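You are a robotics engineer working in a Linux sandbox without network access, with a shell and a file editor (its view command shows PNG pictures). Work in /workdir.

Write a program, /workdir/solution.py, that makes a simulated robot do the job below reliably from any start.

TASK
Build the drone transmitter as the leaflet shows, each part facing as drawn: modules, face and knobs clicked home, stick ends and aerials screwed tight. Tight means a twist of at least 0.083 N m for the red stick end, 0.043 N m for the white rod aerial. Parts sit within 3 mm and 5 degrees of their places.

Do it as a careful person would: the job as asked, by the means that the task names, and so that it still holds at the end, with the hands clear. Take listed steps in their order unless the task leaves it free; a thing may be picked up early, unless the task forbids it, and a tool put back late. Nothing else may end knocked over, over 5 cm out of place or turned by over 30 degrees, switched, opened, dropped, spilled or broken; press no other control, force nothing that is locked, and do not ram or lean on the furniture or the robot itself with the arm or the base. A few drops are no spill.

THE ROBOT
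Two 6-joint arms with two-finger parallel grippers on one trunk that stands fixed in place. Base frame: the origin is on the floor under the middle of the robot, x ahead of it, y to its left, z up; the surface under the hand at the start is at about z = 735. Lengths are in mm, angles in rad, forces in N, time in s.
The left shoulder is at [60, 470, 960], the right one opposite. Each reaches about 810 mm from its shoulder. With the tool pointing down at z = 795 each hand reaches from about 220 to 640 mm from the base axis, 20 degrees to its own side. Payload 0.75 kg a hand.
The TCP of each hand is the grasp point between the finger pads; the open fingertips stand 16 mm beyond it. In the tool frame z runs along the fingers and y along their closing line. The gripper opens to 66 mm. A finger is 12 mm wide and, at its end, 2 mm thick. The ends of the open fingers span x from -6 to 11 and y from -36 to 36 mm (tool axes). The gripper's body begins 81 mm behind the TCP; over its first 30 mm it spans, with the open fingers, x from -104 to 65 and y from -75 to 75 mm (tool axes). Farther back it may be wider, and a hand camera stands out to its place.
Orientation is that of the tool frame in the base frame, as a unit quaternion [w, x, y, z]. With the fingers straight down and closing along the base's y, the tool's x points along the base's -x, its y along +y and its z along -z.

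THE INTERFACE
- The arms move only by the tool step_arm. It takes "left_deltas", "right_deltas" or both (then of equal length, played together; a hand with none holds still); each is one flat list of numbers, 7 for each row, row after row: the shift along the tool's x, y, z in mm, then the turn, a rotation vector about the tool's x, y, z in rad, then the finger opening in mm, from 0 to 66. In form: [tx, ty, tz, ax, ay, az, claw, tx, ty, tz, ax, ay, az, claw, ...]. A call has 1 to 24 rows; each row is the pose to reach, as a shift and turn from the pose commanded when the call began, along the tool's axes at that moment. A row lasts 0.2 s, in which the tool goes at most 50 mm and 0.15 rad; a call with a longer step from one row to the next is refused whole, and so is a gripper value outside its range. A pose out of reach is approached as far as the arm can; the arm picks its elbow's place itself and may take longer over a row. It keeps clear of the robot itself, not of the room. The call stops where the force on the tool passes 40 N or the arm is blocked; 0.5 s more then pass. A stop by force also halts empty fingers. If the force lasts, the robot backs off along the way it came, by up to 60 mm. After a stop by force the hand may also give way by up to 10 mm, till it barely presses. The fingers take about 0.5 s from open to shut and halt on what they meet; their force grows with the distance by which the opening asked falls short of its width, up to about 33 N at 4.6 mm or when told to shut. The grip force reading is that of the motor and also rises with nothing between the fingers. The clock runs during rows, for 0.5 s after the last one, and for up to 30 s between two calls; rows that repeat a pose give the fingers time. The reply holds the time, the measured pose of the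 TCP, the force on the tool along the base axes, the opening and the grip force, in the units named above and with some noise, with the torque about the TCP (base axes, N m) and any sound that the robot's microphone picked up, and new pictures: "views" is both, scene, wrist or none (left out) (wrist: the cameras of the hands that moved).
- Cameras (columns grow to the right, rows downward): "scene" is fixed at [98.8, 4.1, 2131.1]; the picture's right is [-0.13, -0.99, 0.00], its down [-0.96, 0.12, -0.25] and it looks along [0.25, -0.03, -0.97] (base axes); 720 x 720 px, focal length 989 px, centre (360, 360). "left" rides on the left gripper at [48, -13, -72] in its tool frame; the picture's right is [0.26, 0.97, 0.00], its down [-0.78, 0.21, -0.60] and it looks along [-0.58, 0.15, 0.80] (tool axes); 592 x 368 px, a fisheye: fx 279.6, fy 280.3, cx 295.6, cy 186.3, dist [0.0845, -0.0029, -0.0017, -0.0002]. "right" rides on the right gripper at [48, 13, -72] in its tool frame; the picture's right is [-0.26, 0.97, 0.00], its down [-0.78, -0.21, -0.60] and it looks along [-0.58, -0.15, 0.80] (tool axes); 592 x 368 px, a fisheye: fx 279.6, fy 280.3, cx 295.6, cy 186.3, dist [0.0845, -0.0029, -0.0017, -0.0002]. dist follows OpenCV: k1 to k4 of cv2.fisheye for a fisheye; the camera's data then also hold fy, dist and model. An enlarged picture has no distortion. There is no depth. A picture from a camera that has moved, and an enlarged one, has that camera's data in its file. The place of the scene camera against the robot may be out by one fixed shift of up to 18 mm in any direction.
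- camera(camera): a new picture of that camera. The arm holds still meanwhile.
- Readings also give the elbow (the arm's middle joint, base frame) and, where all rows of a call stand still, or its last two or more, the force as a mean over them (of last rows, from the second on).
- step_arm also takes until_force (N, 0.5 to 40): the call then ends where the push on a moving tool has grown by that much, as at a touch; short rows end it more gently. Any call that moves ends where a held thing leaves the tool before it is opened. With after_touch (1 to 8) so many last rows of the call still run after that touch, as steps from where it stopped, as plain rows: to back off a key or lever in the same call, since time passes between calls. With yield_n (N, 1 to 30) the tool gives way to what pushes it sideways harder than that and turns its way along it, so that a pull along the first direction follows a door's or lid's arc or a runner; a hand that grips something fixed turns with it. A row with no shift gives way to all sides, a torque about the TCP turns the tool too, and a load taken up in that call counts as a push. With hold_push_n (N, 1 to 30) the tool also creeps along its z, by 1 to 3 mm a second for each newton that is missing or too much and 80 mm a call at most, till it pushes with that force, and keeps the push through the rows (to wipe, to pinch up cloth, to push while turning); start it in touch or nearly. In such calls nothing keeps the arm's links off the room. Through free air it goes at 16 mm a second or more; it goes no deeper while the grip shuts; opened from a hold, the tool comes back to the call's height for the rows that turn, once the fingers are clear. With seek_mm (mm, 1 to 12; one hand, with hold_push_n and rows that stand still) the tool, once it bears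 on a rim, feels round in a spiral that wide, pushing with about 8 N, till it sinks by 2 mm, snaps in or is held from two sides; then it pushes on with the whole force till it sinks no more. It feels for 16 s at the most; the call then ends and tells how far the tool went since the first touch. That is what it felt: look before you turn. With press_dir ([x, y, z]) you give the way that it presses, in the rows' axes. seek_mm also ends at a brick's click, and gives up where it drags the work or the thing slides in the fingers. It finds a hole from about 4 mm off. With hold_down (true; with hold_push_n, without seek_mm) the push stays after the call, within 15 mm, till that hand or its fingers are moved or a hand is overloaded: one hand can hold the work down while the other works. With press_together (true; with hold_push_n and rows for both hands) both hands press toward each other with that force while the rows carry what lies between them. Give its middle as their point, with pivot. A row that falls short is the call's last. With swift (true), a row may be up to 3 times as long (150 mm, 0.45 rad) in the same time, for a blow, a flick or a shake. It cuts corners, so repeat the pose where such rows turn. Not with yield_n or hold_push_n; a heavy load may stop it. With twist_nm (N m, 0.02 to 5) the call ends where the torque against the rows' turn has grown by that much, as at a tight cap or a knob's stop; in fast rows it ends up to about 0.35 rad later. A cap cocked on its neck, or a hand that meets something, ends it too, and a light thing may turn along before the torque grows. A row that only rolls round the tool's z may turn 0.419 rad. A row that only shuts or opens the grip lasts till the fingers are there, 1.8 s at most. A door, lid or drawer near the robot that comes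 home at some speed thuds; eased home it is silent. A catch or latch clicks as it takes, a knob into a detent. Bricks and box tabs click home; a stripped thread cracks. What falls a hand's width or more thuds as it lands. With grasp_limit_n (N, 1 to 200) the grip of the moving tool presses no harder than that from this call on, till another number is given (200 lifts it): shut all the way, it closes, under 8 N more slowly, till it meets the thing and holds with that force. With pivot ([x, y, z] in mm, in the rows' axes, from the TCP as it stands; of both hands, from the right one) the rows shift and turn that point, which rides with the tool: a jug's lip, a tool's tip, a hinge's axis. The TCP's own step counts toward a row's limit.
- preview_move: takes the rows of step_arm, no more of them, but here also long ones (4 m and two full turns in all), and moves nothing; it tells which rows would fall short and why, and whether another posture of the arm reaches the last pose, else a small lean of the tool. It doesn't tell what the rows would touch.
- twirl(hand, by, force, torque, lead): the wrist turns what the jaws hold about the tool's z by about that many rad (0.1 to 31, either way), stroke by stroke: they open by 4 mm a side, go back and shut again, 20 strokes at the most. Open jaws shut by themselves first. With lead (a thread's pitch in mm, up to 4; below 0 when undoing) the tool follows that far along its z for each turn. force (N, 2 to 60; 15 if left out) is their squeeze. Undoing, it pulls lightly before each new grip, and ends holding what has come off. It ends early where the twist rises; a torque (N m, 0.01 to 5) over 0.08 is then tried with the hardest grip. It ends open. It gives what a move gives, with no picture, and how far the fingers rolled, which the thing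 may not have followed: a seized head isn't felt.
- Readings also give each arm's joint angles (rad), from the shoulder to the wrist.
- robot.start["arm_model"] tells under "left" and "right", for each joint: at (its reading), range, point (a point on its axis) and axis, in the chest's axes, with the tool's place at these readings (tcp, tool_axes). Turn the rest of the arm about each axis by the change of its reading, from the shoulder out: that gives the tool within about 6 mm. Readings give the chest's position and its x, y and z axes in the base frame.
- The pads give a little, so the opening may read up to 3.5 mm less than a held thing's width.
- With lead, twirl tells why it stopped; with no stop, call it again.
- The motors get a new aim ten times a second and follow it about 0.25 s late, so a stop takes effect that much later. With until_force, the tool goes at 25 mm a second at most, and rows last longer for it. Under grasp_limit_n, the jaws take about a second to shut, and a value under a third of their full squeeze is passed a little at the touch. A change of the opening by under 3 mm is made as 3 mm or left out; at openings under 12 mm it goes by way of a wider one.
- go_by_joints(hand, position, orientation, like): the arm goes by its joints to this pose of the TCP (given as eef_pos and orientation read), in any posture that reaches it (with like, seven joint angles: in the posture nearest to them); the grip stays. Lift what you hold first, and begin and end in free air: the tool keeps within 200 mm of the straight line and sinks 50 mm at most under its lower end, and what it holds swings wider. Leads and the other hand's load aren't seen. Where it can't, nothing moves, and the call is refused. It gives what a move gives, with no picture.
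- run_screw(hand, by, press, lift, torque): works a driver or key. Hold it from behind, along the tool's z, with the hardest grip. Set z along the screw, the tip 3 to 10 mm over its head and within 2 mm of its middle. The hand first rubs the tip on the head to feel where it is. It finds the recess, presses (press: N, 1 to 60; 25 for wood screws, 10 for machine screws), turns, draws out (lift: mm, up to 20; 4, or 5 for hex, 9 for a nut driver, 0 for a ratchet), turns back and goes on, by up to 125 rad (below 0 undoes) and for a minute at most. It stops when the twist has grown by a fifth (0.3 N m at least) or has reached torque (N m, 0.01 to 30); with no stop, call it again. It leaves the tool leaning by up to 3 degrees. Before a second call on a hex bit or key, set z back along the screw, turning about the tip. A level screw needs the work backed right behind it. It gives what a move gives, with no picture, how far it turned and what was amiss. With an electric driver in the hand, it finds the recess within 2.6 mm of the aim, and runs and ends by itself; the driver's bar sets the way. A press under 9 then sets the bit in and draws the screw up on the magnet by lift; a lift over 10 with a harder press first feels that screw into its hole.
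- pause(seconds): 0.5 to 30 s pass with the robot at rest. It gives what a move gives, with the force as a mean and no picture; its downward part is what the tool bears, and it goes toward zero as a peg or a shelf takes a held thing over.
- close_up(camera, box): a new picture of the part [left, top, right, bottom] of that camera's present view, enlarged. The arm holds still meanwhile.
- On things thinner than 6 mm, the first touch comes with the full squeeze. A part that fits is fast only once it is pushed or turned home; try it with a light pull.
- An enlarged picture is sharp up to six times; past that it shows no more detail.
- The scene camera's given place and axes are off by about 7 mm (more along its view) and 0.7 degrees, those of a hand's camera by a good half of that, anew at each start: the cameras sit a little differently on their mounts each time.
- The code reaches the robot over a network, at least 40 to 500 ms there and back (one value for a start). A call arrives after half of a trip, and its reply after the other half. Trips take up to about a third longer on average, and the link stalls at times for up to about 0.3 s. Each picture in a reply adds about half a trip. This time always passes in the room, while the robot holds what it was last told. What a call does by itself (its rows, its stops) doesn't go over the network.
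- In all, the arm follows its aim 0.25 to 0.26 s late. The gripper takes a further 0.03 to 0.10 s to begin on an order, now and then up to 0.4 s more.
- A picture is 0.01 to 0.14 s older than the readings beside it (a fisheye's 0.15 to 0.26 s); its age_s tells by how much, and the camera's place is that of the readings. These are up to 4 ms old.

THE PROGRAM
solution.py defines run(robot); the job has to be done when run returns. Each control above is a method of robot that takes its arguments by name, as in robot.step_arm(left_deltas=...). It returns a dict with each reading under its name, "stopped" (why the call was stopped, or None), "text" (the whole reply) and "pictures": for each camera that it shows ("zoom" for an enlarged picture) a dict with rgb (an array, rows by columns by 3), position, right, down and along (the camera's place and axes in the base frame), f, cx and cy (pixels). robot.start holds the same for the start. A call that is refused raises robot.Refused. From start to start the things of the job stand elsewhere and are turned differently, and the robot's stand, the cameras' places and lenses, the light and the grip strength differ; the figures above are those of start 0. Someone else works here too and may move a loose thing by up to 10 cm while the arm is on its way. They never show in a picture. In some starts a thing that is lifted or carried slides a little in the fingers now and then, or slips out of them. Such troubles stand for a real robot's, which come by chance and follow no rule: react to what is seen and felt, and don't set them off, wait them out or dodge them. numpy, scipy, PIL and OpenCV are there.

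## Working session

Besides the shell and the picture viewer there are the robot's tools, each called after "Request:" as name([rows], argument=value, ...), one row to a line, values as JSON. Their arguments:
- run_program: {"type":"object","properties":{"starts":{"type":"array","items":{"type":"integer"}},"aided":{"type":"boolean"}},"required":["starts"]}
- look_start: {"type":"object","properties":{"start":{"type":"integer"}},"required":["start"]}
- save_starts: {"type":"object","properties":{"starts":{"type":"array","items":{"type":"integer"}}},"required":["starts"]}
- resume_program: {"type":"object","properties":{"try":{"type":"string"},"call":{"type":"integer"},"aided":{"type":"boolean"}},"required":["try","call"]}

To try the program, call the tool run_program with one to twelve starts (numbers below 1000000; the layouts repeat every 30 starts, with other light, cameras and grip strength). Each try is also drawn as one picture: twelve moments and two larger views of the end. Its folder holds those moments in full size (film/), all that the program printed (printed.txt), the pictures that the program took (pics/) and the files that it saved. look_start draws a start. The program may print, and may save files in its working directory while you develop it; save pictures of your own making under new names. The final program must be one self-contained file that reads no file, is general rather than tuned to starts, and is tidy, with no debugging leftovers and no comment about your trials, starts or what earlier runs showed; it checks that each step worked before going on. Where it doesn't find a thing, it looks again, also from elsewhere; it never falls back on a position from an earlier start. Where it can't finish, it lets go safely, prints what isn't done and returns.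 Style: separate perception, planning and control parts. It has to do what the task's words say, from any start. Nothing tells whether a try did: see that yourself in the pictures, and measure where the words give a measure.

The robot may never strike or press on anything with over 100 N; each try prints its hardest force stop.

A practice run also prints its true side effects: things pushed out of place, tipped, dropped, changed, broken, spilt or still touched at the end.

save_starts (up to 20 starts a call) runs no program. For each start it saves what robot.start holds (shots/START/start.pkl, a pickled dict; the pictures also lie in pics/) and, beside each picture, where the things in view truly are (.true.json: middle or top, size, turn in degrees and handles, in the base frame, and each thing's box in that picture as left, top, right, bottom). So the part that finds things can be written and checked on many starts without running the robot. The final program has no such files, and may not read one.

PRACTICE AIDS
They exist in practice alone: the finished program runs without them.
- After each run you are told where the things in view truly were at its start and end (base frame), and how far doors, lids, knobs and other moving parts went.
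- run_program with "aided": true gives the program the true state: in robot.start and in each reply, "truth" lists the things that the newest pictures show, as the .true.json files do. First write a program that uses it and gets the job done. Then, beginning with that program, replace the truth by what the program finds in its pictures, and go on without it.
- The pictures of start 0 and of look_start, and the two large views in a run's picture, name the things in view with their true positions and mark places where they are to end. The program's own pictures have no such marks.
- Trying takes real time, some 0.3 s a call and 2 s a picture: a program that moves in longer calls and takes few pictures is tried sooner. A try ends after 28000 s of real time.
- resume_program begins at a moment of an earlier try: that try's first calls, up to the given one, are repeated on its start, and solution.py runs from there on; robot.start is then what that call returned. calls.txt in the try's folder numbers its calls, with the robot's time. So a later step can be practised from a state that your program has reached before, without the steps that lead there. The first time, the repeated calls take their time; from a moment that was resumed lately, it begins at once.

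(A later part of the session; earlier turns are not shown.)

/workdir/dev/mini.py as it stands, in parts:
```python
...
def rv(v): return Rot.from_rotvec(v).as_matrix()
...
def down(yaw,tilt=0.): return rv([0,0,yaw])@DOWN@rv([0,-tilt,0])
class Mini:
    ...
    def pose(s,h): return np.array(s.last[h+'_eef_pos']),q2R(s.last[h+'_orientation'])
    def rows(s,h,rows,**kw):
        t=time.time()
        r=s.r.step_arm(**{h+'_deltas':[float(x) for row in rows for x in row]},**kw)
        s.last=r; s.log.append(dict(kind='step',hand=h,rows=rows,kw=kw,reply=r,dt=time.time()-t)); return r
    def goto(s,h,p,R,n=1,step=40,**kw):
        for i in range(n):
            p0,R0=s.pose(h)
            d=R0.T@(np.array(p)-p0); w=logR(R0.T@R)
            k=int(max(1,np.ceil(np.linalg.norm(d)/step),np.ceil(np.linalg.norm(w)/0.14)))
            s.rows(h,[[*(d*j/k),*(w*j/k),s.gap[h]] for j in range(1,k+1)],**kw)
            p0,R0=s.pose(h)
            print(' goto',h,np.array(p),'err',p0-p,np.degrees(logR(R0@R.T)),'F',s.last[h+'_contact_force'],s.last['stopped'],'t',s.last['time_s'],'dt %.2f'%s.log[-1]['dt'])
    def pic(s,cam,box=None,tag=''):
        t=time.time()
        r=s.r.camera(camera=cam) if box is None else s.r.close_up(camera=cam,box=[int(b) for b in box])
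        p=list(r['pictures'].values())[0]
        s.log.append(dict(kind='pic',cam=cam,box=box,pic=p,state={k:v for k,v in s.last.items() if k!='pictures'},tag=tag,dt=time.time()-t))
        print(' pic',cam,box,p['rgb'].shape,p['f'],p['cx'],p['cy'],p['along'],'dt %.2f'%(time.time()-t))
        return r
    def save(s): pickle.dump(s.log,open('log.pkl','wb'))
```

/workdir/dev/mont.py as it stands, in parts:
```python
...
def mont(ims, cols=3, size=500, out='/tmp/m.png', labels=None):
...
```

View /tmp/m.png

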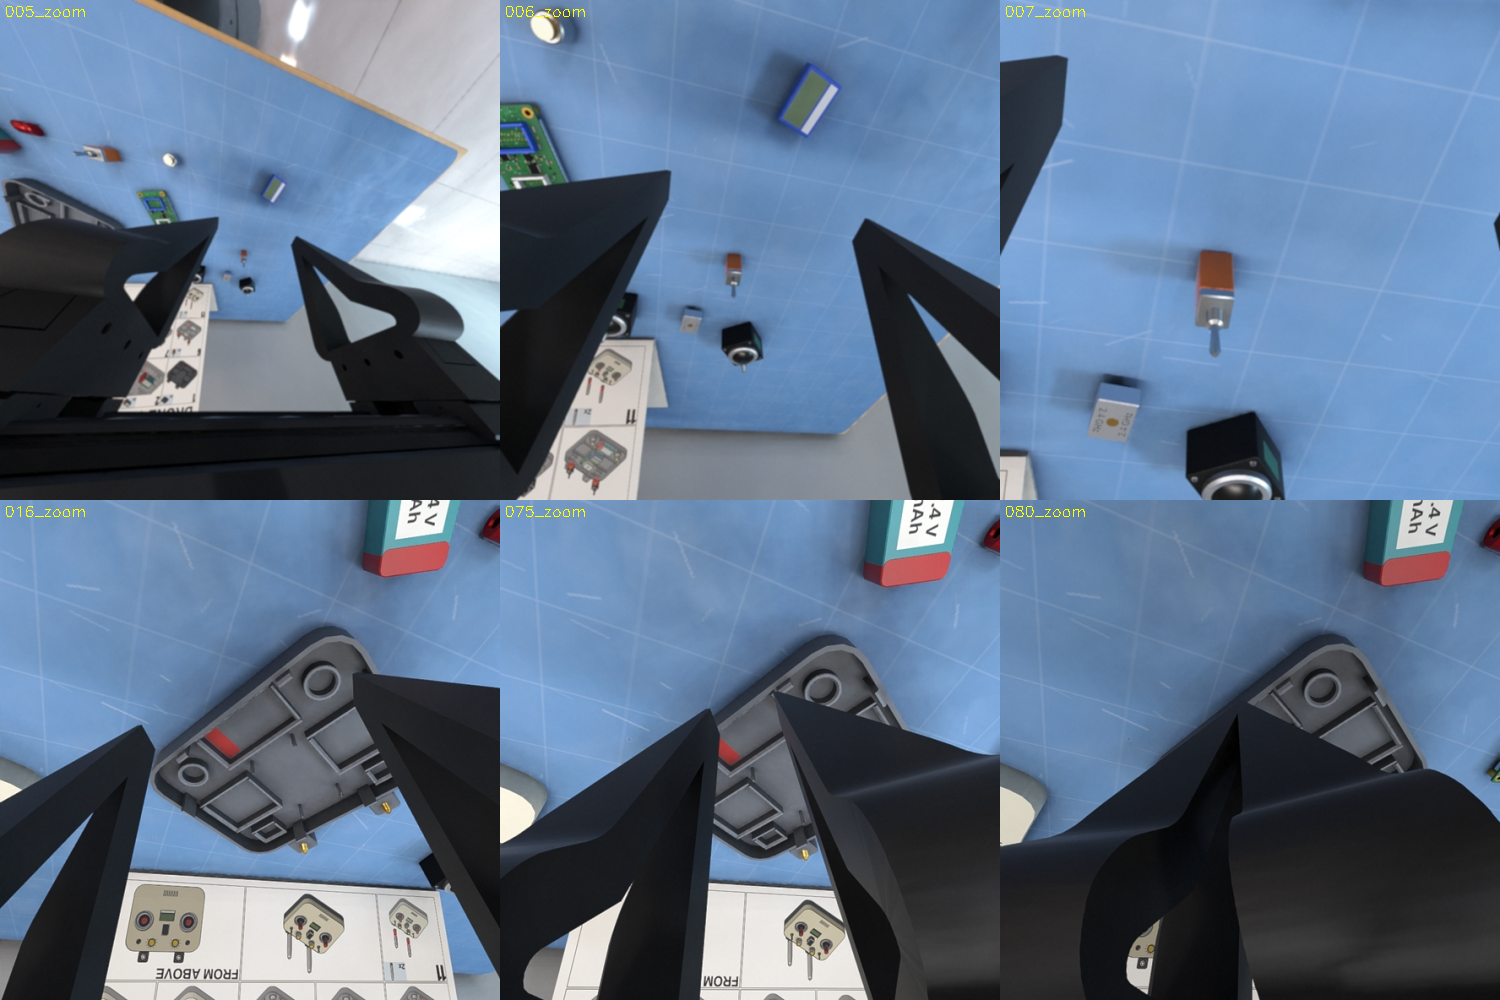

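```bash
cd /workdir; cat dev/mini.py > solution.py; cat >> solution.py <<'EOF'
def proj(p,X):
    d=np.array(X)-p['position']; c=np.array([d@p['right'],d@p['down'],d@p['along']])
    return p['f']*c[:2]/c[2]+[p['cx'],p['cy']]
def run(robot):
    m=Mini(robot)
    m.goto('left',[250,470,1100],down(0)); m.goto('right',[250,-470,1100],down(0))
    sc=robot.start['pictures']['scene']
    for t in robot.start['truth']:
        u,v=proj(sc,t['centre']); r=60
        if t['size'][0]>100:
            r=sc['f']*120/np.linalg.norm(np.array(t['centre'])-sc['position'])
        u=np.clip(u,r,720-r); v=np.clip(v,r,720-r)
        m.pic('scene',[u-r,v-r,u+r,v+r],tag=t)
    m.save()
EOF
```

```text
(no output)
```

Request:
run_program(starts=[2,3,10,11], aided=true)

```text
start 2: the program ran to its end; ended at 10 s after 18 calls; force stops 0; side effects: none; picture: runs/004_start2/film.png
truly, at the start (base frame, mm): grey transmitter base middle [568.0, 11.0, 749.0], turned -164.0 degrees; green transmitter board middle [373.0, 8.0, 743.0], turned 26.0 degrees; teal transmitter battery middle [387.0, 337.0, 747.0], turned 101.0 degrees; control stick unit middle [673.0, 218.0, 762.0], turned 141.0 degrees; orange toggle switch unit middle [538.0, 261.0, 761.0], turned 128.0 degrees; silver vibration motor middle [365.0, -73.0, 748.0], turned -4.0 degrees; control stick unit middle [527.0, 412.0, 762.0], turned 71.0 degrees; orange toggle switch unit middle [280.0, 146.0, 761.0], turned 9.0 degrees; silver vibration motor middle [477.0, 137.0, 748.0], turned 170.0 degrees; blue display module middle [359.0, 257.0, 744.0], turned 145.0 degrees; silver radio module middle [304.0, 375.0, 744.0], turned -33.0 degrees; cream transmitter face middle [604.0, -230.0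, 751.0], turned 6.0 degrees; red stick end middle [380.0, -152.0, 741.0], turned 170.0 degrees; yellow-topped knob middle [319.0, -78.0, 742.0], turned 107.0 degrees; white rod aerial middle [445.0, -321.0, 793.0], turned -95.0 degrees; red stick end middle [436.0, -74.0, 741.0], turned -106.0 degrees
truly, at the end (base frame, mm): grey transmitter base middle [568.0, 11.0, 749.0], turned -164.0 degrees; green transmitter board middle [373.0, 8.0, 743.0], turned 26.0 degrees; teal transmitter battery middle [387.0, 337.0, 747.0], turned 101.0 degrees; control stick unit middle [673.0, 218.0, 762.0], turned 141.0 degrees; orange toggle switch unit middle [538.0, 261.0, 761.0], turned 128.0 degrees; silver vibration motor middle [365.0, -73.0, 748.0], turned -4.0 degrees; control stick unit middle [527.0, 412.0, 762.0], turned 71.0 degrees; orange toggle switch unit middle [280.0, 146.0, 761.0], turned 9.0 degrees; silver vibration motor middle [477.0, 137.0, 748.0], turned 170.0 degrees; blue display module middle [359.0, 257.0, 744.0], turned 145.0 degrees; silver radio module middle [304.0, 375.0, 744.0], turned -33.0 degrees; cream transmitter face middle [604.0, -230.0, 751.0], turned 6.0 degrees; red stick end middle [380.0, -152.0, 741.0], turned 170.0 degrees; yellow-topped knob middle [319.0, -78.0, 742.0], turned 107.0 degrees; white rod aerial middle [445.0, -321.0, 793.0], turned -95.0 degrees; red stick end middle [436.0, -74.0, 741.0], turned -106.0 degrees
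35802061201), np.float64(310.6758688754412)] (720, 720, 3) 4621.6 -114.0 1020.0 [ 0.24  0.66 -0.71] dt 0.59
 pic scene [np.float64(284.7279044645433), np.float64(193.38023494090857), np.float64(404.7279044645433), np.float64(313.38023494090857)] (720, 720, 3) 4621.6 456.0 1002.0 [ 0.24  0.66 -0.71] dt 0.54
 pic scene [np.float64(237.4202184451898), np.float64(399.6877206191062), np.float64(357.4202184451898), np.float64(519.6877206191061)] (720, 720, 3) 4621.6 738.0 -234.0 [ 0.24  0.66 -0.71] dt 0.55
 pic scene [np.float64(247.7450832656504), np.float64(140.36062627786848), np.float64(367.7450832656504), np.float64(260.3606262778685)] (720, 720, 3) 4621.6 678.0 1320.0 [ 0.24  0.66 -0.71] dt 0.57
 pic scene [np.float64(126.59751676006556), np.float64(284.959174316112), np.float64(246.59751676006556), np.float64(404.959174316112)] (720, 720, 3) 4621.6 1404.0 456.0 [ 0.24  0.66 -0.71] dt 0.61
 pic scene [np.float64(272.23476449282566), np.float64(262.2332362440246), np.float64(392.23476449282566), np.float64(382.2332362440246)] (720, 720, 3) 4621.6 528.0 588.0 [ 0.24  0.66 -0.71] dt 0.56
 pic scene [np.float64(168.39970332800254), np.float64(230.1636516712402), np.float64(288.39970332800254), np.float64(350.1636516712402)] (720, 720, 3) 4621.6 1152.0 780.0 [ 0.24  0.66 -0.71] dt 0.57
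 pic scene [np.float64(115.60548061092626), np.float64(191.11000279128763), np.float64(235.60548061092626), np.float64(311.1100027912876)] (720, 720, 3) 4621.6 1470.0 1014.0 [ 0.24  0.66 -0.71] dt 0.58
 pic scene [np.float64(443.43826152468364), np.float64(401.97845905638144), np.float64(653.3593039139032), np.float64(611.899501445601)] (720, 720, 3) 2640.9 -284.6 -140.6 [ 0.24  0.66 -0.71] dt 0.59
 pic scene [np.float64(271.3706154189118), np.float64(454.03222621542716), np.float64(391.3706154189118), np.float64(574.0322262154272)] (720, 720, 3) 4621.6 534.0 -564.0 [ 0.24  0.66 -0.71] dt 0.65
 pic scene [np.float64(200.3140033743755), np.float64(417.1154808859984), np.float64(320.3140033743755), np.float64(537.1154808859984)] (720, 720, 3) 4621.6 960.0 -342.0 [ 0.24  0.66 -0.71] dt 0.60
 pic scene [np.float64(393.92540388855593), np.float64(548.2043290132298), np.float64(513.9254038885559), np.float64(668.2043290132298)] (720, 720, 3) 4621.6 -198.0 -1128.0 [ 0.24  0.66 -0.71] dt 0.60
 pic scene [np.float64(295.6157349895572), np.float64(387.6868381323623), np.float64(415.6157349895572), np.float64(507.6868381323623)] (720, 720, 3) 4621.6 390.0 -162.0 [ 0.24  0.66 -0.71] dt 0.59

start 3: the program ran to its end; ended at 7 s after 18 calls; force stops 0; side effects: none; picture: runs/004_start3/film.png
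truly, at the start (base frame, mm): grey transmitter base middle [544.0, 152.0, 749.0], turned 70.0 degrees; green transmitter board middle [357.0, 453.0, 743.0], turned 170.0 degrees; teal transmitter battery middle [294.0, 117.0, 747.0], turned -148.0 degrees; control stick unit middle [596.0, 383.0, 762.0], turned 80.0 degrees; orange toggle switch unit middle [302.0, 302.0, 761.0], turned 163.0 degrees; silver vibration motor middle [278.0, 217.0, 748.0], turned -164.0 degrees; control stick unit middle [384.0, 253.0, 762.0], turned 101.0 degrees; orange toggle switch unit middle [322.0, 538.0, 761.0], turned -23.0 degrees; silver vibration motor middle [368.0, 65.0, 748.0], turned 59.0 degrees; blue display module middle [474.0, 542.0, 744.0], turned -73.0 degrees; silver radio module middle [407.0, 49.0, 744.0], turned 99.0 degrees; cream transmitter face middle [505.0, -94.0, 751.0], turned 79.0 degrees; red stick end middle [280.0, -222.0, 741.0], turned 169.0 degrees; yellow-topped knob middle [306.0, -36.0, 742.0], turned -169.0 degrees; white rod aerial middle [426.0, -257.0, 793.0], turned -99.0 degrees; red stick end middle [344.0, -125.0, 741.0], turned 108.0 degrees
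truly, at the end (base frame, mm): grey transmitter base middle [544.0, 152.0, 749.0], turned 70.0 degrees; green transmitter board middle [357.0, 453.0, 743.0], turned 170.0 degrees; teal transmitter battery middle [294.0, 117.0, 747.0], turned -148.0 degrees; control stick unit middle [596.0, 383.0, 762.0], turned 80.0 degrees; orange toggle switch unit middle [302.0, 302.0, 761.0], turned 163.0 degrees; silver vibration motor middle [278.0, 217.0, 748.0], turned -164.0 degrees; control stick unit middle [384.0, 253.0, 762.0], turned 101.0 degrees; orange toggle switch unit middle [322.0, 538.0, 761.0], turned -23.0 degrees; silver vibration motor middle [368.0, 65.0, 748.0], turned 59.0 degrees; blue display module middle [474.0, 542.0, 744.0], turned -73.0 degrees; silver radio module middle [407.0, 49.0, 744.0], turned 99.0 degrees; cream transmitter face middle [505.0, -94.0, 751.0], turned 79.0 degrees; red stick end middle [280.0, -222.0, 741.0], turned 169.0 degrees; yellow-topped knob middle [306.0, -36.0, 742.0], turned -169.0 degrees; white rod aerial middle [426.0, -257.0, 793.0], turned -99.0 degrees; red stick end middle [344.0, -125.0, 741.0], turned 108.0 degrees
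4(479.72759043120135), np.float64(438.9412834609342)] (720, 720, 3) 5934.6 6.0 252.0 [ 0.25  0.95 -0.19] dt 0.46
 pic scene [np.float64(186.62024329366784), np.float64(341.9029823641562), np.float64(306.62024329366784), np.float64(461.9029823641562)] (720, 720, 3) 5934.6 1044.0 114.0 [ 0.25  0.95 -0.19] dt 0.52
 pic scene [np.float64(178.60605224493017), np.float64(366.1014090194301), np.float64(298.6060522449302), np.float64(486.1014090194301)] (720, 720, 3) 5934.6 1092.0 -36.0 [ 0.25  0.95 -0.19] dt 0.56
 pic scene [np.float64(248.15573801557048), np.float64(345.5490068827019), np.float64(368.1557380155705), np.float64(465.5490068827019)] (720, 720, 3) 5934.6 672.0 90.0 [ 0.25  0.95 -0.19] dt 0.52
 pic scene [np.float64(177.914419010021), np.float64(309.5075189536932), np.float64(297.914419010021), np.float64(429.5075189536932)] (720, 720, 3) 5934.6 1098.0 306.0 [ 0.25  0.95 -0.19] dt 0.57
 pic scene [np.float64(266.55213639174076), np.float64(391.6587116906479), np.float64(386.55213639174076), np.float64(511.6587116906479)] (720, 720, 3) 5934.6 564.0 -186.0 [ 0.25  0.95 -0.19] dt 0.58
 pic scene [np.float64(264.6480931541827), np.float64(314.04063645925834), np.float64(384.6480931541827), np.float64(434.04063645925834)] (720, 720, 3) 5934.6 576.0 276.0 [ 0.25  0.95 -0.19] dt 0.58
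 pic scene [np.float64(299.67450600898894), np.float64(395.96988034716173), np.float64(419.67450600898894), np.float64(515.9698803471617)] (720, 720, 3) 5934.6 366.0 -210.0 [ 0.25  0.95 -0.19] dt 0.66
 pic scene [np.float64(370.97344990636765), np.float64(375.2613914634317), np.float64(577.9847507932072), np.float64(582.2726923502713)] (720, 720, 3) 3440.3 -34.8 -52.2 [ 0.25  0.95 -0.19] dt 0.63
 pic scene [np.float64(244.22792647359785), np.float64(487.34224455166384), np.float64(364.22792647359785), np.float64(607.3422445516638)] (720, 720, 3) 5934.6 696.0 -762.0 [ 0.25  0.95 -0.19] dt 0.57
 pic scene [np.float64(233.67232254894537), np.float64(424.8554275177856), np.float64(353.6723225489454), np.float64(544.8554275177855)] (720, 720, 3) 5934.6 762.0 -384.0 [ 0.25  0.95 -0.19] dt 0.56
 pic scene [np.float64(400.3537359949767), np.float64(434.75657659330886), np.float64(520.3537359949767), np.float64(554.7565765933089)] (720, 720, 3) 5934.6 -240.0 -444.0 [ 0.25  0.95 -0.19] dt 0.52
 pic scene [np.float64(284.368834768282), np.float64(448.35775101419085), np.float64(404.368834768282), np.float64(568.3577510141909)] (720, 720, 3) 5934.6 456.0 -528.0 [ 0.25  0.95 -0.19] dt 0.66

start 10: the program ran to its end; ended at 6 s after 18 calls; force stops 0; side effects: none; picture: runs/004_start10/film.png
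truly, at the start (base frame, mm): grey transmitter base middle [520.0, -24.0, 749.0], turned -89.0 degrees; green transmitter board middle [598.0, 137.0, 743.0], turned 113.0 degrees; teal transmitter battery middle [504.0, 375.0, 747.0], turned 120.0 degrees; control stick unit middle [648.0, -30.0, 762.0], turned 168.0 degrees; orange toggle switch unit middle [477.0, 278.0, 761.0], turned 44.0 degrees; silver vibration motor middle [293.0, 197.0, 748.0], turned 22.0 degrees; control stick unit middle [365.0, 102.0, 762.0], turned 161.0 degrees; orange toggle switch unit middle [376.0, 203.0, 761.0], turned 20.0 degrees; silver vibration motor middle [328.0, -142.0, 748.0], turned -147.0 degrees; blue display module middle [678.0, 186.0, 744.0], turned -73.0 degrees; silver radio module middle [548.0, 270.0, 744.0], turned 171.0 degrees; cream transmitter face middle [535.0, -318.0, 751.0], turned 52.0 degrees; red stick end middle [334.0, 48.0, 741.0], turned -10.0 degrees; yellow-topped knob middle [478.0, 144.0, 742.0], turned -154.0 degrees; white rod aerial middle [379.0, -329.0, 793.0], turned -117.0 degrees; red stick end middle [369.0, -236.0, 741.0], turned 118.0 degrees
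truly, at the end (base frame, mm): grey transmitter base middle [520.0, -24.0, 749.0], turned -89.0 degrees; green transmitter board middle [598.0, 137.0, 743.0], turned 113.0 degrees; teal transmitter battery middle [504.0, 375.0, 747.0], turned 120.0 degrees; control stick unit middle [648.0, -30.0, 762.0], turned 168.0 degrees; orange toggle switch unit middle [477.0, 278.0, 761.0], turned 44.0 degrees; silver vibration motor middle [293.0, 197.0, 748.0], turned 22.0 degrees; control stick unit middle [365.0, 102.0, 762.0], turned 161.0 degrees; orange toggle switch unit middle [376.0, 203.0, 761.0], turned 20.0 degrees; silver vibration motor middle [328.0, -142.0, 748.0], turned -147.0 degrees; blue display module middle [678.0, 186.0, 744.0], turned -73.0 degrees; silver radio module middle [548.0, 270.0, 744.0], turned 171.0 degrees; cream transmitter face middle [535.0, -318.0, 751.0], turned 52.0 degrees; red stick end middle [334.0, 48.0, 741.0], turned -10.0 degrees; yellow-topped knob middle [478.0, 144.0, 742.0], turned -154.0 degrees; white rod aerial middle [379.0, -329.0, 793.0], turned -117.0 degrees; red stick end middle [369.0, -236.0, 741.0], turned 118.0 degrees
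6526058724), np.float64(373.8215993836291)] (720, 720, 3) 5883.6 834.0 642.0 [ 0.41 -0.7  -0.59] dt 0.52
 pic scene [np.float64(184.87189132987874), np.float64(493.0528274019298), np.float64(304.87189132987874), np.float64(613.0528274019298)] (720, 720, 3) 5883.6 1056.0 -798.0 [ 0.41 -0.7  -0.59] dt 0.59
 pic scene [np.float64(432.7789370822826), np.float64(525.1593659623752), np.float64(552.7789370822826), np.float64(645.1593659623752)] (720, 720, 3) 5883.6 -432.0 -990.0 [ 0.41 -0.7  -0.59] dt 0.53
 pic scene [np.float64(403.1160054820765), np.float64(411.8290740696976), np.float64(523.1160054820765), np.float64(531.8290740696975)] (720, 720, 3) 5883.6 -258.0 -306.0 [ 0.41 -0.7  -0.59] dt 0.54
 pic scene [np.float64(338.3371149735161), np.float64(480.24095906620823), np.float64(458.3371149735161), np.float64(600.2409590662082)] (720, 720, 3) 5883.6 132.0 -720.0 [ 0.41 -0.7  -0.59] dt 0.54
 pic scene [np.float64(532.9415915962122), np.float64(298.05167007203914), np.float64(652.9415915962122), np.float64(418.05167007203914)] (720, 720, 3) 5883.6 -1032.0 372.0 [ 0.41 -0.7  -0.59] dt 0.60
 pic scene [np.float64(72.31202615956406), np.float64(366.4304513968974), np.float64(192.31202615956406), np.float64(486.4304513968974)] (720, 720, 3) 5883.6 1728.0 -36.0 [ 0.41 -0.7  -0.59] dt 0.53
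 pic scene [np.float64(124.00609943841849), np.float64(469.738089054219), np.float64(244.0060994384185), np.float64(589.738089054219)] (720, 720, 3) 5883.6 1416.0 -654.0 [ 0.41 -0.7  -0.59] dt 0.57
 pic scene [np.float64(389.6334962506542), np.float64(144.53954129887563), np.float64(576.1472911912588), np.float64(331.05333623948013)] (720, 720, 3) 3775.6 -111.7 831.7 [ 0.41 -0.7  -0.59] dt 0.62
 pic scene [np.float64(456.9436017415053), np.float64(405.85190306341286), np.float64(576.9436017415053), np.float64(525.8519030634129)] (720, 720, 3) 5883.6 -576.0 -270.0 [ 0.41 -0.7  -0.59] dt 0.50
 pic scene [np.float64(270.61349496846077), np.float64(412.8883375829599), np.float64(390.61349496846077), np.float64(532.8883375829598)] (720, 720, 3) 5883.6 540.0 -312.0 [ 0.41 -0.7  -0.59] dt 0.50
 pic scene [np.float64(549.868050535737), np.float64(174.74595516622912), np.float64(669.868050535737), np.float64(294.7459551662291)] (720, 720, 3) 5883.6 -1134.0 1116.0 [ 0.41 -0.7  -0.59] dt 0.54
 pic scene [np.float64(525.2479119831368), np.float64(250.95464732929827), np.float64(645.2479119831368), np.float64(370.95464732929827)] (720, 720, 3) 5883.6 -990.0 660.0 [ 0.41 -0.7  -0.59] dt 0.53

start 11: the program ran to its end; ended at 9 s after 18 calls; force stops 0; side effects: none; picture: runs/004_start11/film.png
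truly, at the start (base frame, mm): grey transmitter base middle [581.0, -23.0, 749.0], turned 3.0 degrees; green transmitter board middle [654.0, 274.0, 743.0], turned 169.0 degrees; teal transmitter battery middle [441.0, 149.0, 747.0], turned 99.0 degrees; control stick unit middle [568.0, 109.0, 762.0], turned -9.0 degrees; orange toggle switch unit middle [305.0, 220.0, 761.0], turned 128.0 degrees; silver vibration motor middle [497.0, 316.0, 748.0], turned 104.0 degrees; control stick unit middle [362.0, 243.0, 762.0], turned 11.0 degrees; orange toggle switch unit middle [536.0, 190.0, 761.0], turned -133.0 degrees; silver vibration motor middle [452.0, 87.0, 748.0], turned -69.0 degrees; blue display module middle [485.0, 370.0, 744.0], turned 58.0 degrees; silver radio module middle [542.0, 349.0, 744.0], turned -75.0 degrees; cream transmitter face middle [377.0, -95.0, 751.0], turned 85.0 degrees; red stick end middle [385.0, 296.0, 741.0], turned 146.0 degrees; yellow-topped knob middle [341.0, -297.0, 742.0], turned 114.0 degrees; white rod aerial middle [465.0, -266.0, 793.0], turned -124.0 degrees; red stick end middle [352.0, -235.0, 741.0], turned 97.0 degrees
truly, at the end (base frame, mm): grey transmitter base middle [581.0, -23.0, 749.0], turned 3.0 degrees; green transmitter board middle [654.0, 274.0, 743.0], turned 169.0 degrees; teal transmitter battery middle [441.0, 149.0, 747.0], turned 99.0 degrees; control stick unit middle [568.0, 109.0, 762.0], turned -9.0 degrees; orange toggle switch unit middle [305.0, 220.0, 761.0], turned 128.0 degrees; silver vibration motor middle [497.0, 316.0, 748.0], turned 104.0 degrees; control stick unit middle [362.0, 243.0, 762.0], turned 11.0 degrees; orange toggle switch unit middle [536.0, 190.0, 761.0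], turned -133.0 degrees; silver vibration motor middle [452.0, 87.0, 748.0], turned -69.0 degrees; blue display module middle [485.0, 370.0, 744.0], turned 58.0 degrees; silver radio module middle [542.0, 349.0, 744.0], turned -75.0 degrees; cream transmitter face middle [377.0, -95.0, 751.0], turned 85.0 degrees; red stick end middle [385.0, 296.0, 741.0], turned 146.0 degrees; yellow-topped knob middle [341.0, -297.0, 742.0], turned 114.0 degrees; white rod aerial middle [465.0, -266.0, 793.0], turned -124.0 degrees; red stick end middle [352.0, -235.0, 741.0], turned 97.0 degrees
176615006565), np.float64(359.3981985607876)] (720, 720, 3) 5934.6 -252.0 726.0 [ 0.25  0.32 -0.92] dt 0.53
 pic scene [np.float64(207.01286926597072), np.float64(286.7503190017982), np.float64(327.0128692659707), np.float64(406.7503190017982)] (720, 720, 3) 5934.6 918.0 444.0 [ 0.25  0.32 -0.92] dt 0.58
 pic scene [np.float64(274.95933922111675), np.float64(171.9555465869769), np.float64(394.95933922111675), np.float64(291.9555465869769)] (720, 720, 3) 5934.6 516.0 1134.0 [ 0.25  0.32 -0.92] dt 0.55
 pic scene [np.float64(230.15042246407387), np.float64(252.35387640316242), np.float64(350.15042246407387), np.float64(372.3538764031624)] (720, 720, 3) 5934.6 780.0 648.0 [ 0.25  0.32 -0.92] dt 0.66
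 pic scene [np.float64(349.0122933051223), np.float64(212.40291962573178), np.float64(469.0122933051223), np.float64(332.4029196257318)] (720, 720, 3) 5934.6 66.0 888.0 [ 0.25  0.32 -0.92] dt 0.60
 pic scene [np.float64(348.25898525315836), np.float64(300.1825376837856), np.float64(468.25898525315836), np.float64(420.1825376837856)] (720, 720, 3) 5934.6 72.0 360.0 [ 0.25  0.32 -0.92] dt 0.62
 pic scene [np.float64(246.9695891859264), np.float64(153.1188923292632), np.float64(366.9695891859264), np.float64(273.1188923292632)] (720, 720, 3) 5934.6 684.0 1242.0 [ 0.25  0.32 -0.92] dt 0.65
 pic scene [np.float64(285.47485674961666), np.float64(142.7160361310128), np.float64(405.47485674961666), np.float64(262.7160361310128)] (720, 720, 3) 5934.6 450.0 1308.0 [ 0.25  0.32 -0.92] dt 0.62
 pic scene [np.float64(361.30604227765133), np.float64(401.00609279399134), np.float64(540.322504548137), np.float64(580.0225550644769)] (720, 720, 3) 3978.5 -4.0 -164.9 [ 0.25  0.32 -0.92] dt 0.62
 pic scene [np.float64(222.33212065767106), np.float64(224.42891763718376), np.float64(342.33212065767106), np.float64(344.42891763718376)] (720, 720, 3) 5934.6 828.0 816.0 [ 0.25  0.32 -0.92] dt 0.56
 pic scene [np.float64(471.47710224929745), np.float64(572.3214264560302), np.float64(591.4771022492974), np.float64(692.3214264560302)] (720, 720, 3) 5934.6 -666.0 -1272.0 [ 0.25  0.32 -0.92] dt 0.54
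 pic scene [np.float64(535.3566280888116), np.float64(483.7568320581478), np.float64(655.3566280888116), np.float64(603.7568320581478)] (720, 720, 3) 5934.6 -1050.0 -738.0 [ 0.25  0.32 -0.92] dt 0.69
 pic scene [np.float64(445.41470435682396), np.float64(527.8376303966174), np.float64(565.4147043568239), np.float64(647.8376303966174)] (720, 720, 3) 5934.6 -510.0 -1002.0 [ 0.25  0.32 -0.92] dt 0.56
```

```bash
cd /workdir; ls -ld --time-style=full-iso runs/*/log.pkl runs/*/solution.py
```

```text
-rw-r--r-- 1 agent agent      684 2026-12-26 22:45:12.570365640 +0000 runs/001_start0/solution.py
-rw-r--r-- 1 agent agent 11945980 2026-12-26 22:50:43.505484328 +0000 runs/003_start0/log.pkl
-rw-r--r-- 1 agent agent     2995 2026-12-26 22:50:21.393475913 +0000 runs/003_start0/solution.py
-rw-r--r-- 1 agent agent 24909252 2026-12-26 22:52:04.957487305 +0000 runs/004_start10/log.pkl
-rw-r--r-- 1 agent agent     2495 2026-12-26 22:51:54.089205738 +0000 runs/004_start10/solution.py
-rw-r--r-- 1 agent agent 24909480 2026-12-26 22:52:06.633487366 +0000 runs/004_start11/log.pkl
-rw-r--r-- 1 agent agent     2495 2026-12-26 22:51:54.932963237 +0000 runs/004_start11/solution.py
-rw-r--r-- 1 agent agent 24909118 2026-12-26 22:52:04.917487304 +0000 runs/004_start2/log.pkl
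-rw-r--r-- 1 agent agent     2495 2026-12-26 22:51:53.659776583 +0000 runs/004_start2/solution.py
-rw-r--r-- 1 agent agent 24909366 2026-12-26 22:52:06.001487343 +0000 runs/004_start3/log.pkl
-rw-r--r-- 1 agent agent     2495 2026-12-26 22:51:54.982304614 +0000 runs/004_start3/solution.py
```

```bash
cd /workdir; df -h /workdir /tmp | tail -2; cat > dev/crops.py <<'EOF'
import pickle,sys,numpy as np,cv2
sys.path.insert(0,'dev'); from mont import mont
def proj(p,X):
    d=np.array(X)-p['position']; c=np.array([d@p['right'],d@p['down'],d@p['along']])
    return p['f']*c[:2]/c[2]+[p['cx'],p['cy']],c[2]
L={s:[e for e in pickle.load(open(f'runs/004_start{s}/log.pkl','rb')) if e['kind']=='pic'] for s in (2,3,10,11)}
idx=[int(a) for a in sys.argv[1:]]
ims=[]
for i in idx:
    for s in L:
        e=L[s][i];p=e['pic'];t=e['tag']
        (u,v),z=proj(p,t['centre']); r=p['f']/z*(max(t['size'])*0.55+16)
        M=np.array([[200/r,0,200-200*u/r],[0,200/r,200-200*v/r]])
        ims.append(cv2.warpAffine(p['rgb'],M,(400,400),flags=cv2.INTER_CUBIC))
mont(ims,4,400)
EOF
python3 dev/crops.py 1 2 3
```

```text
/dev/vda        252G  1.6G   80G   2% /
/dev/vda        252G  1.6G   80G   2% /
```

View /tmp/m.png

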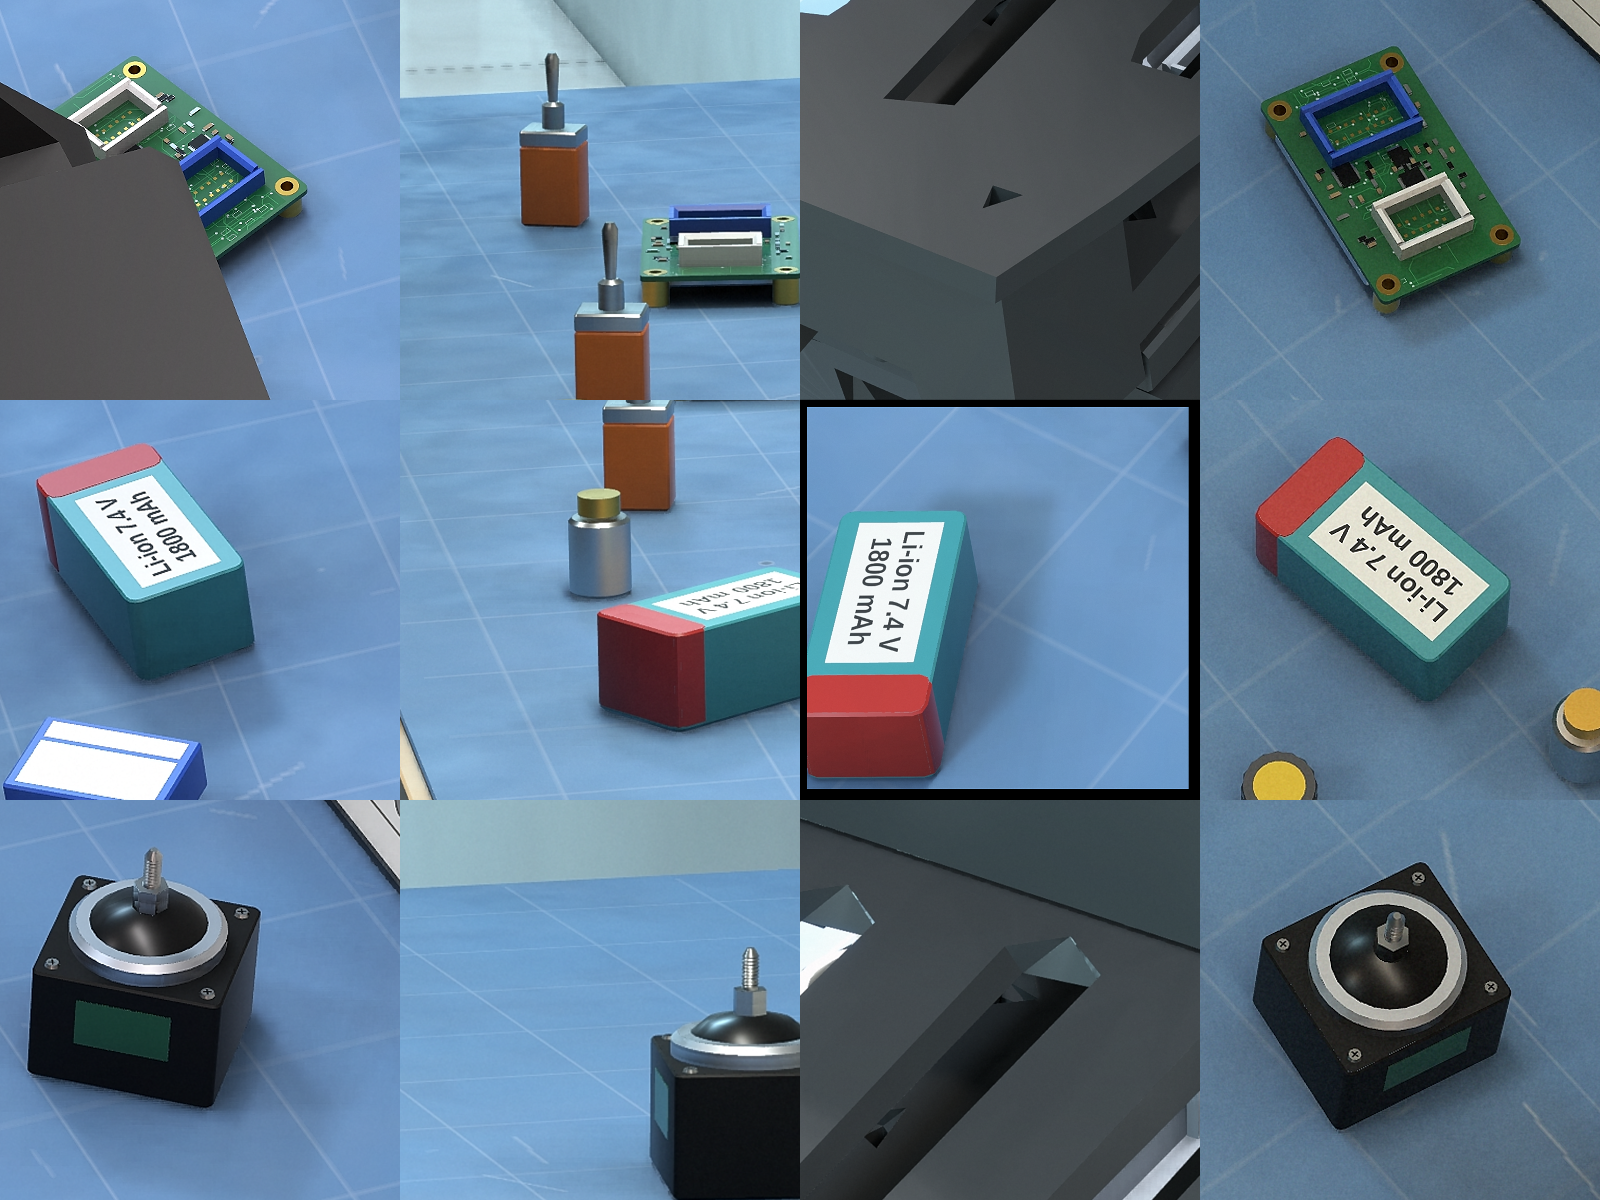

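```bash
cd /workdir; sed -i 's/\*0.55+16/*0.55+13/' dev/crops.py; python3 dev/crops.py 9 10 12 14
```

```text
(no output)
```

View /tmp/m.png

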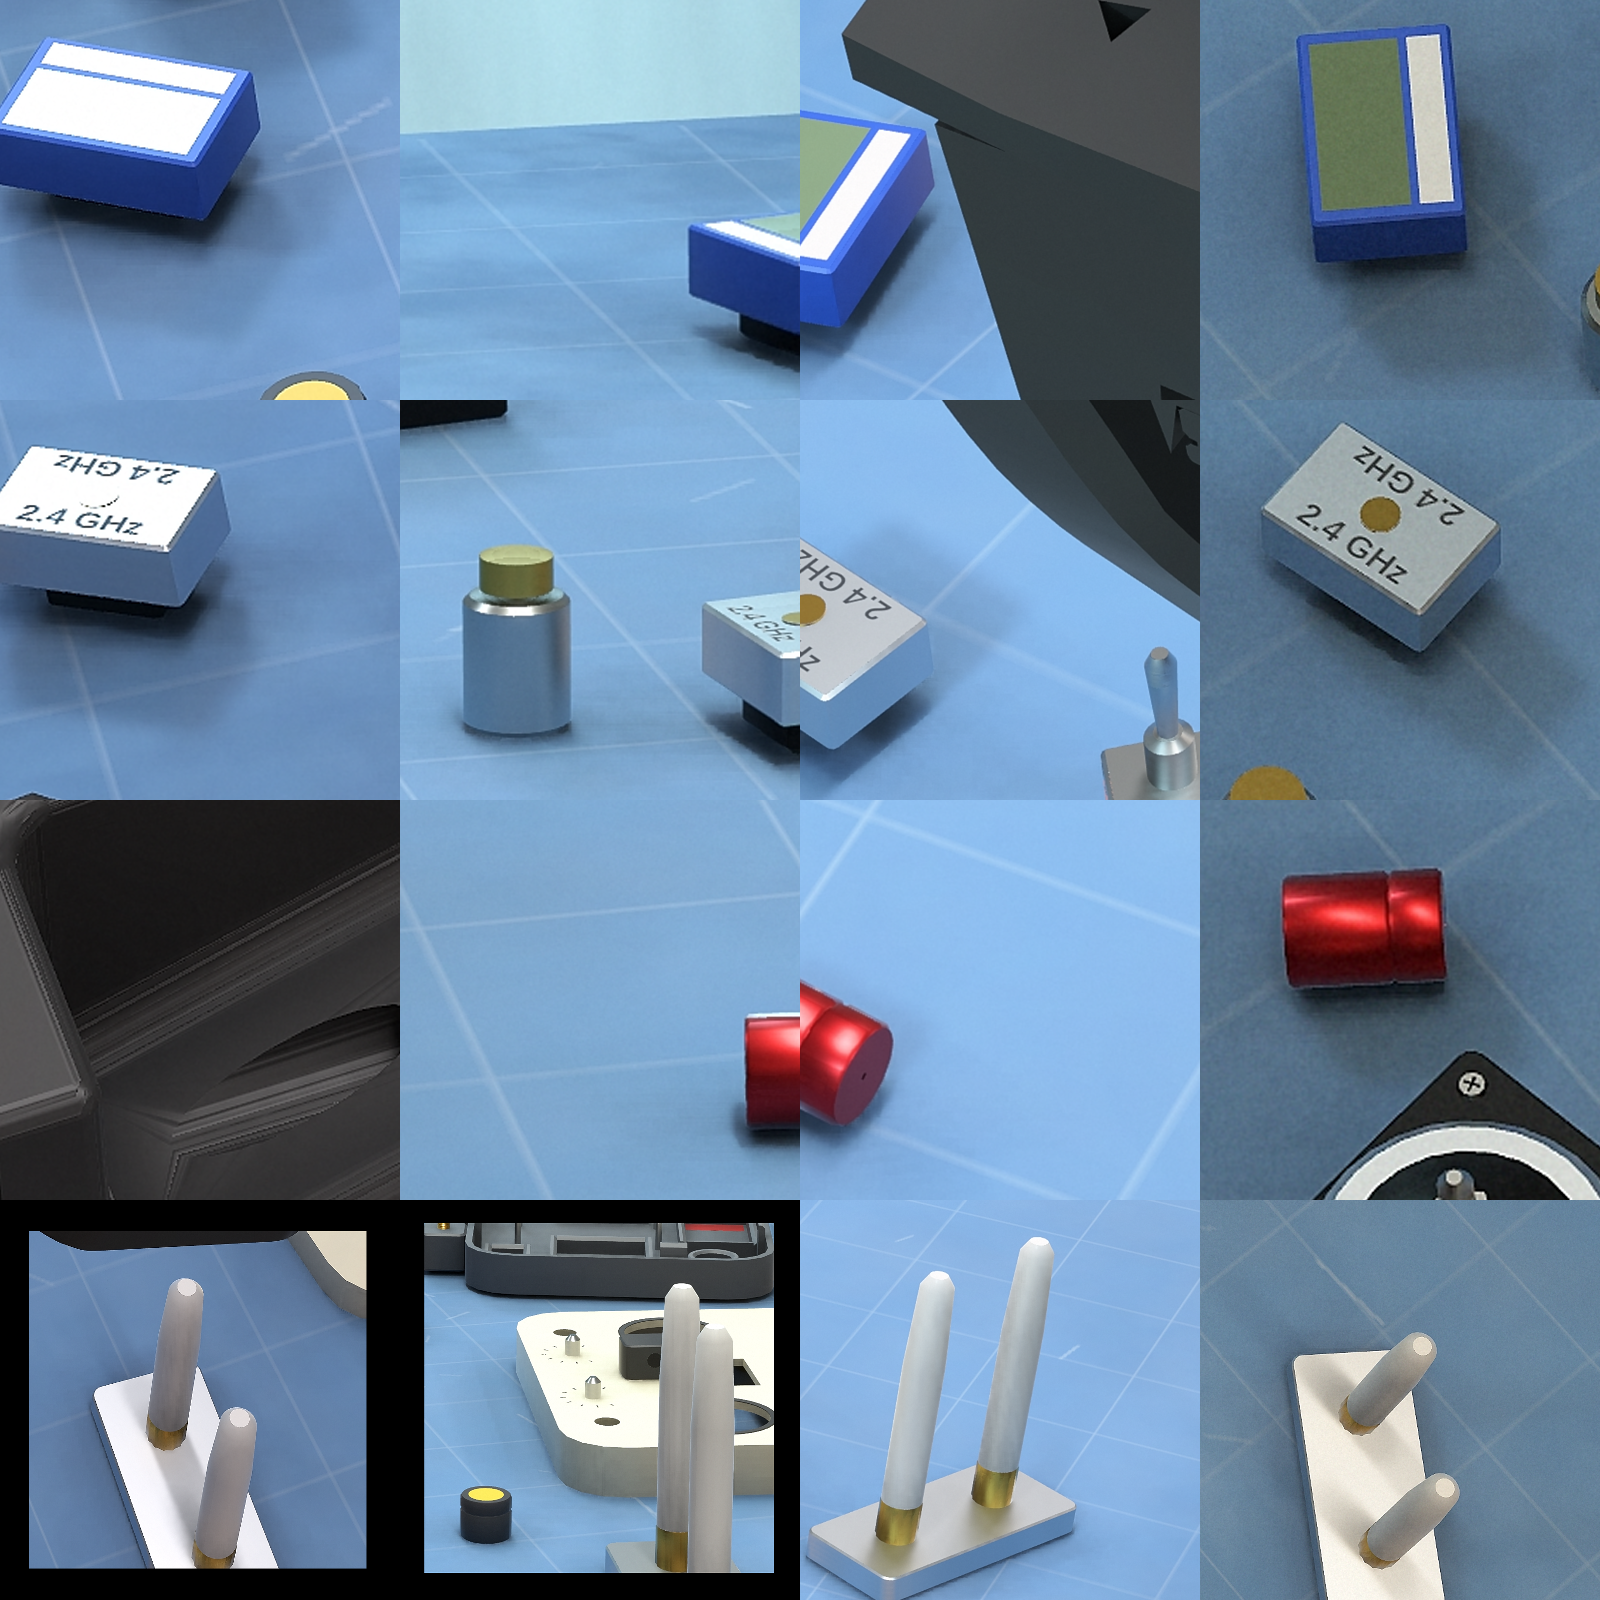

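```bash
cd /workdir
sed -i 's/^\( *\)print(/\1say(/' dev/mini.py; sed -i 's/^DOWN=/def say(*a): print(*a,file=open("log.txt","a"))\nDOWN=/' dev/mini.py
cat dev/mini.py > solution.py; cat >> solution.py <<'EOF'
def run(robot):
    m=Mini(robot); rng=np.random.default_rng(1)
    W=[86,0,506,368]
    def polar(h,r,az,z):
        return np.array([60+r*np.cos(az),(470 if h=='left' else -470)+r*np.sin(az),z])
    for h,o,sg in (('right','left',1),('left','right',-1)):
        m.goto(o,[300,470*sg,1050],down(0))
        m.goto(h,polar(h,400,0.3*sg,930),down(0.3*sg))
        for g in (66,50,35,20,10,0,66):
            m.gap[h]=g; m.rows(h,[[0,0,0,0,0,0,g]])
            m.pic(h,W,'finger'); m.pic(h,[196,50,396,250],'fingerzoom')
        for i in range(30):
            az=sg*rng.uniform(0.1,1.0); r=rng.uniform(330,540); yaw=rng.uniform(-2.2,2.2) if i>=10 else 0
            if i>=10:
                m.goto(h,m.pose(h)[0]*[1,1,0]+[0,0,930],down(paz))
            paz=az
            R=rv(rng.uniform(-0.25,0.25,3)*[1,1,0]*(i>=20))@down(az+yaw)
            m.goto(h,polar(h,r,az,rng.uniform(890,940)),R)
            m.pic(h,W,'grid')
            if i%5==0:
                for k in range(3):
                    m.rows(h,[[*rng.uniform(-8,8,3),*rng.uniform(-.04,.04,3),66]]); m.pic(h,W,'small')
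        m.goto(h,polar(h,400,0.3*sg,960),down(0.3*sg))
    m.save()
EOF
```

```text
(no output)
```

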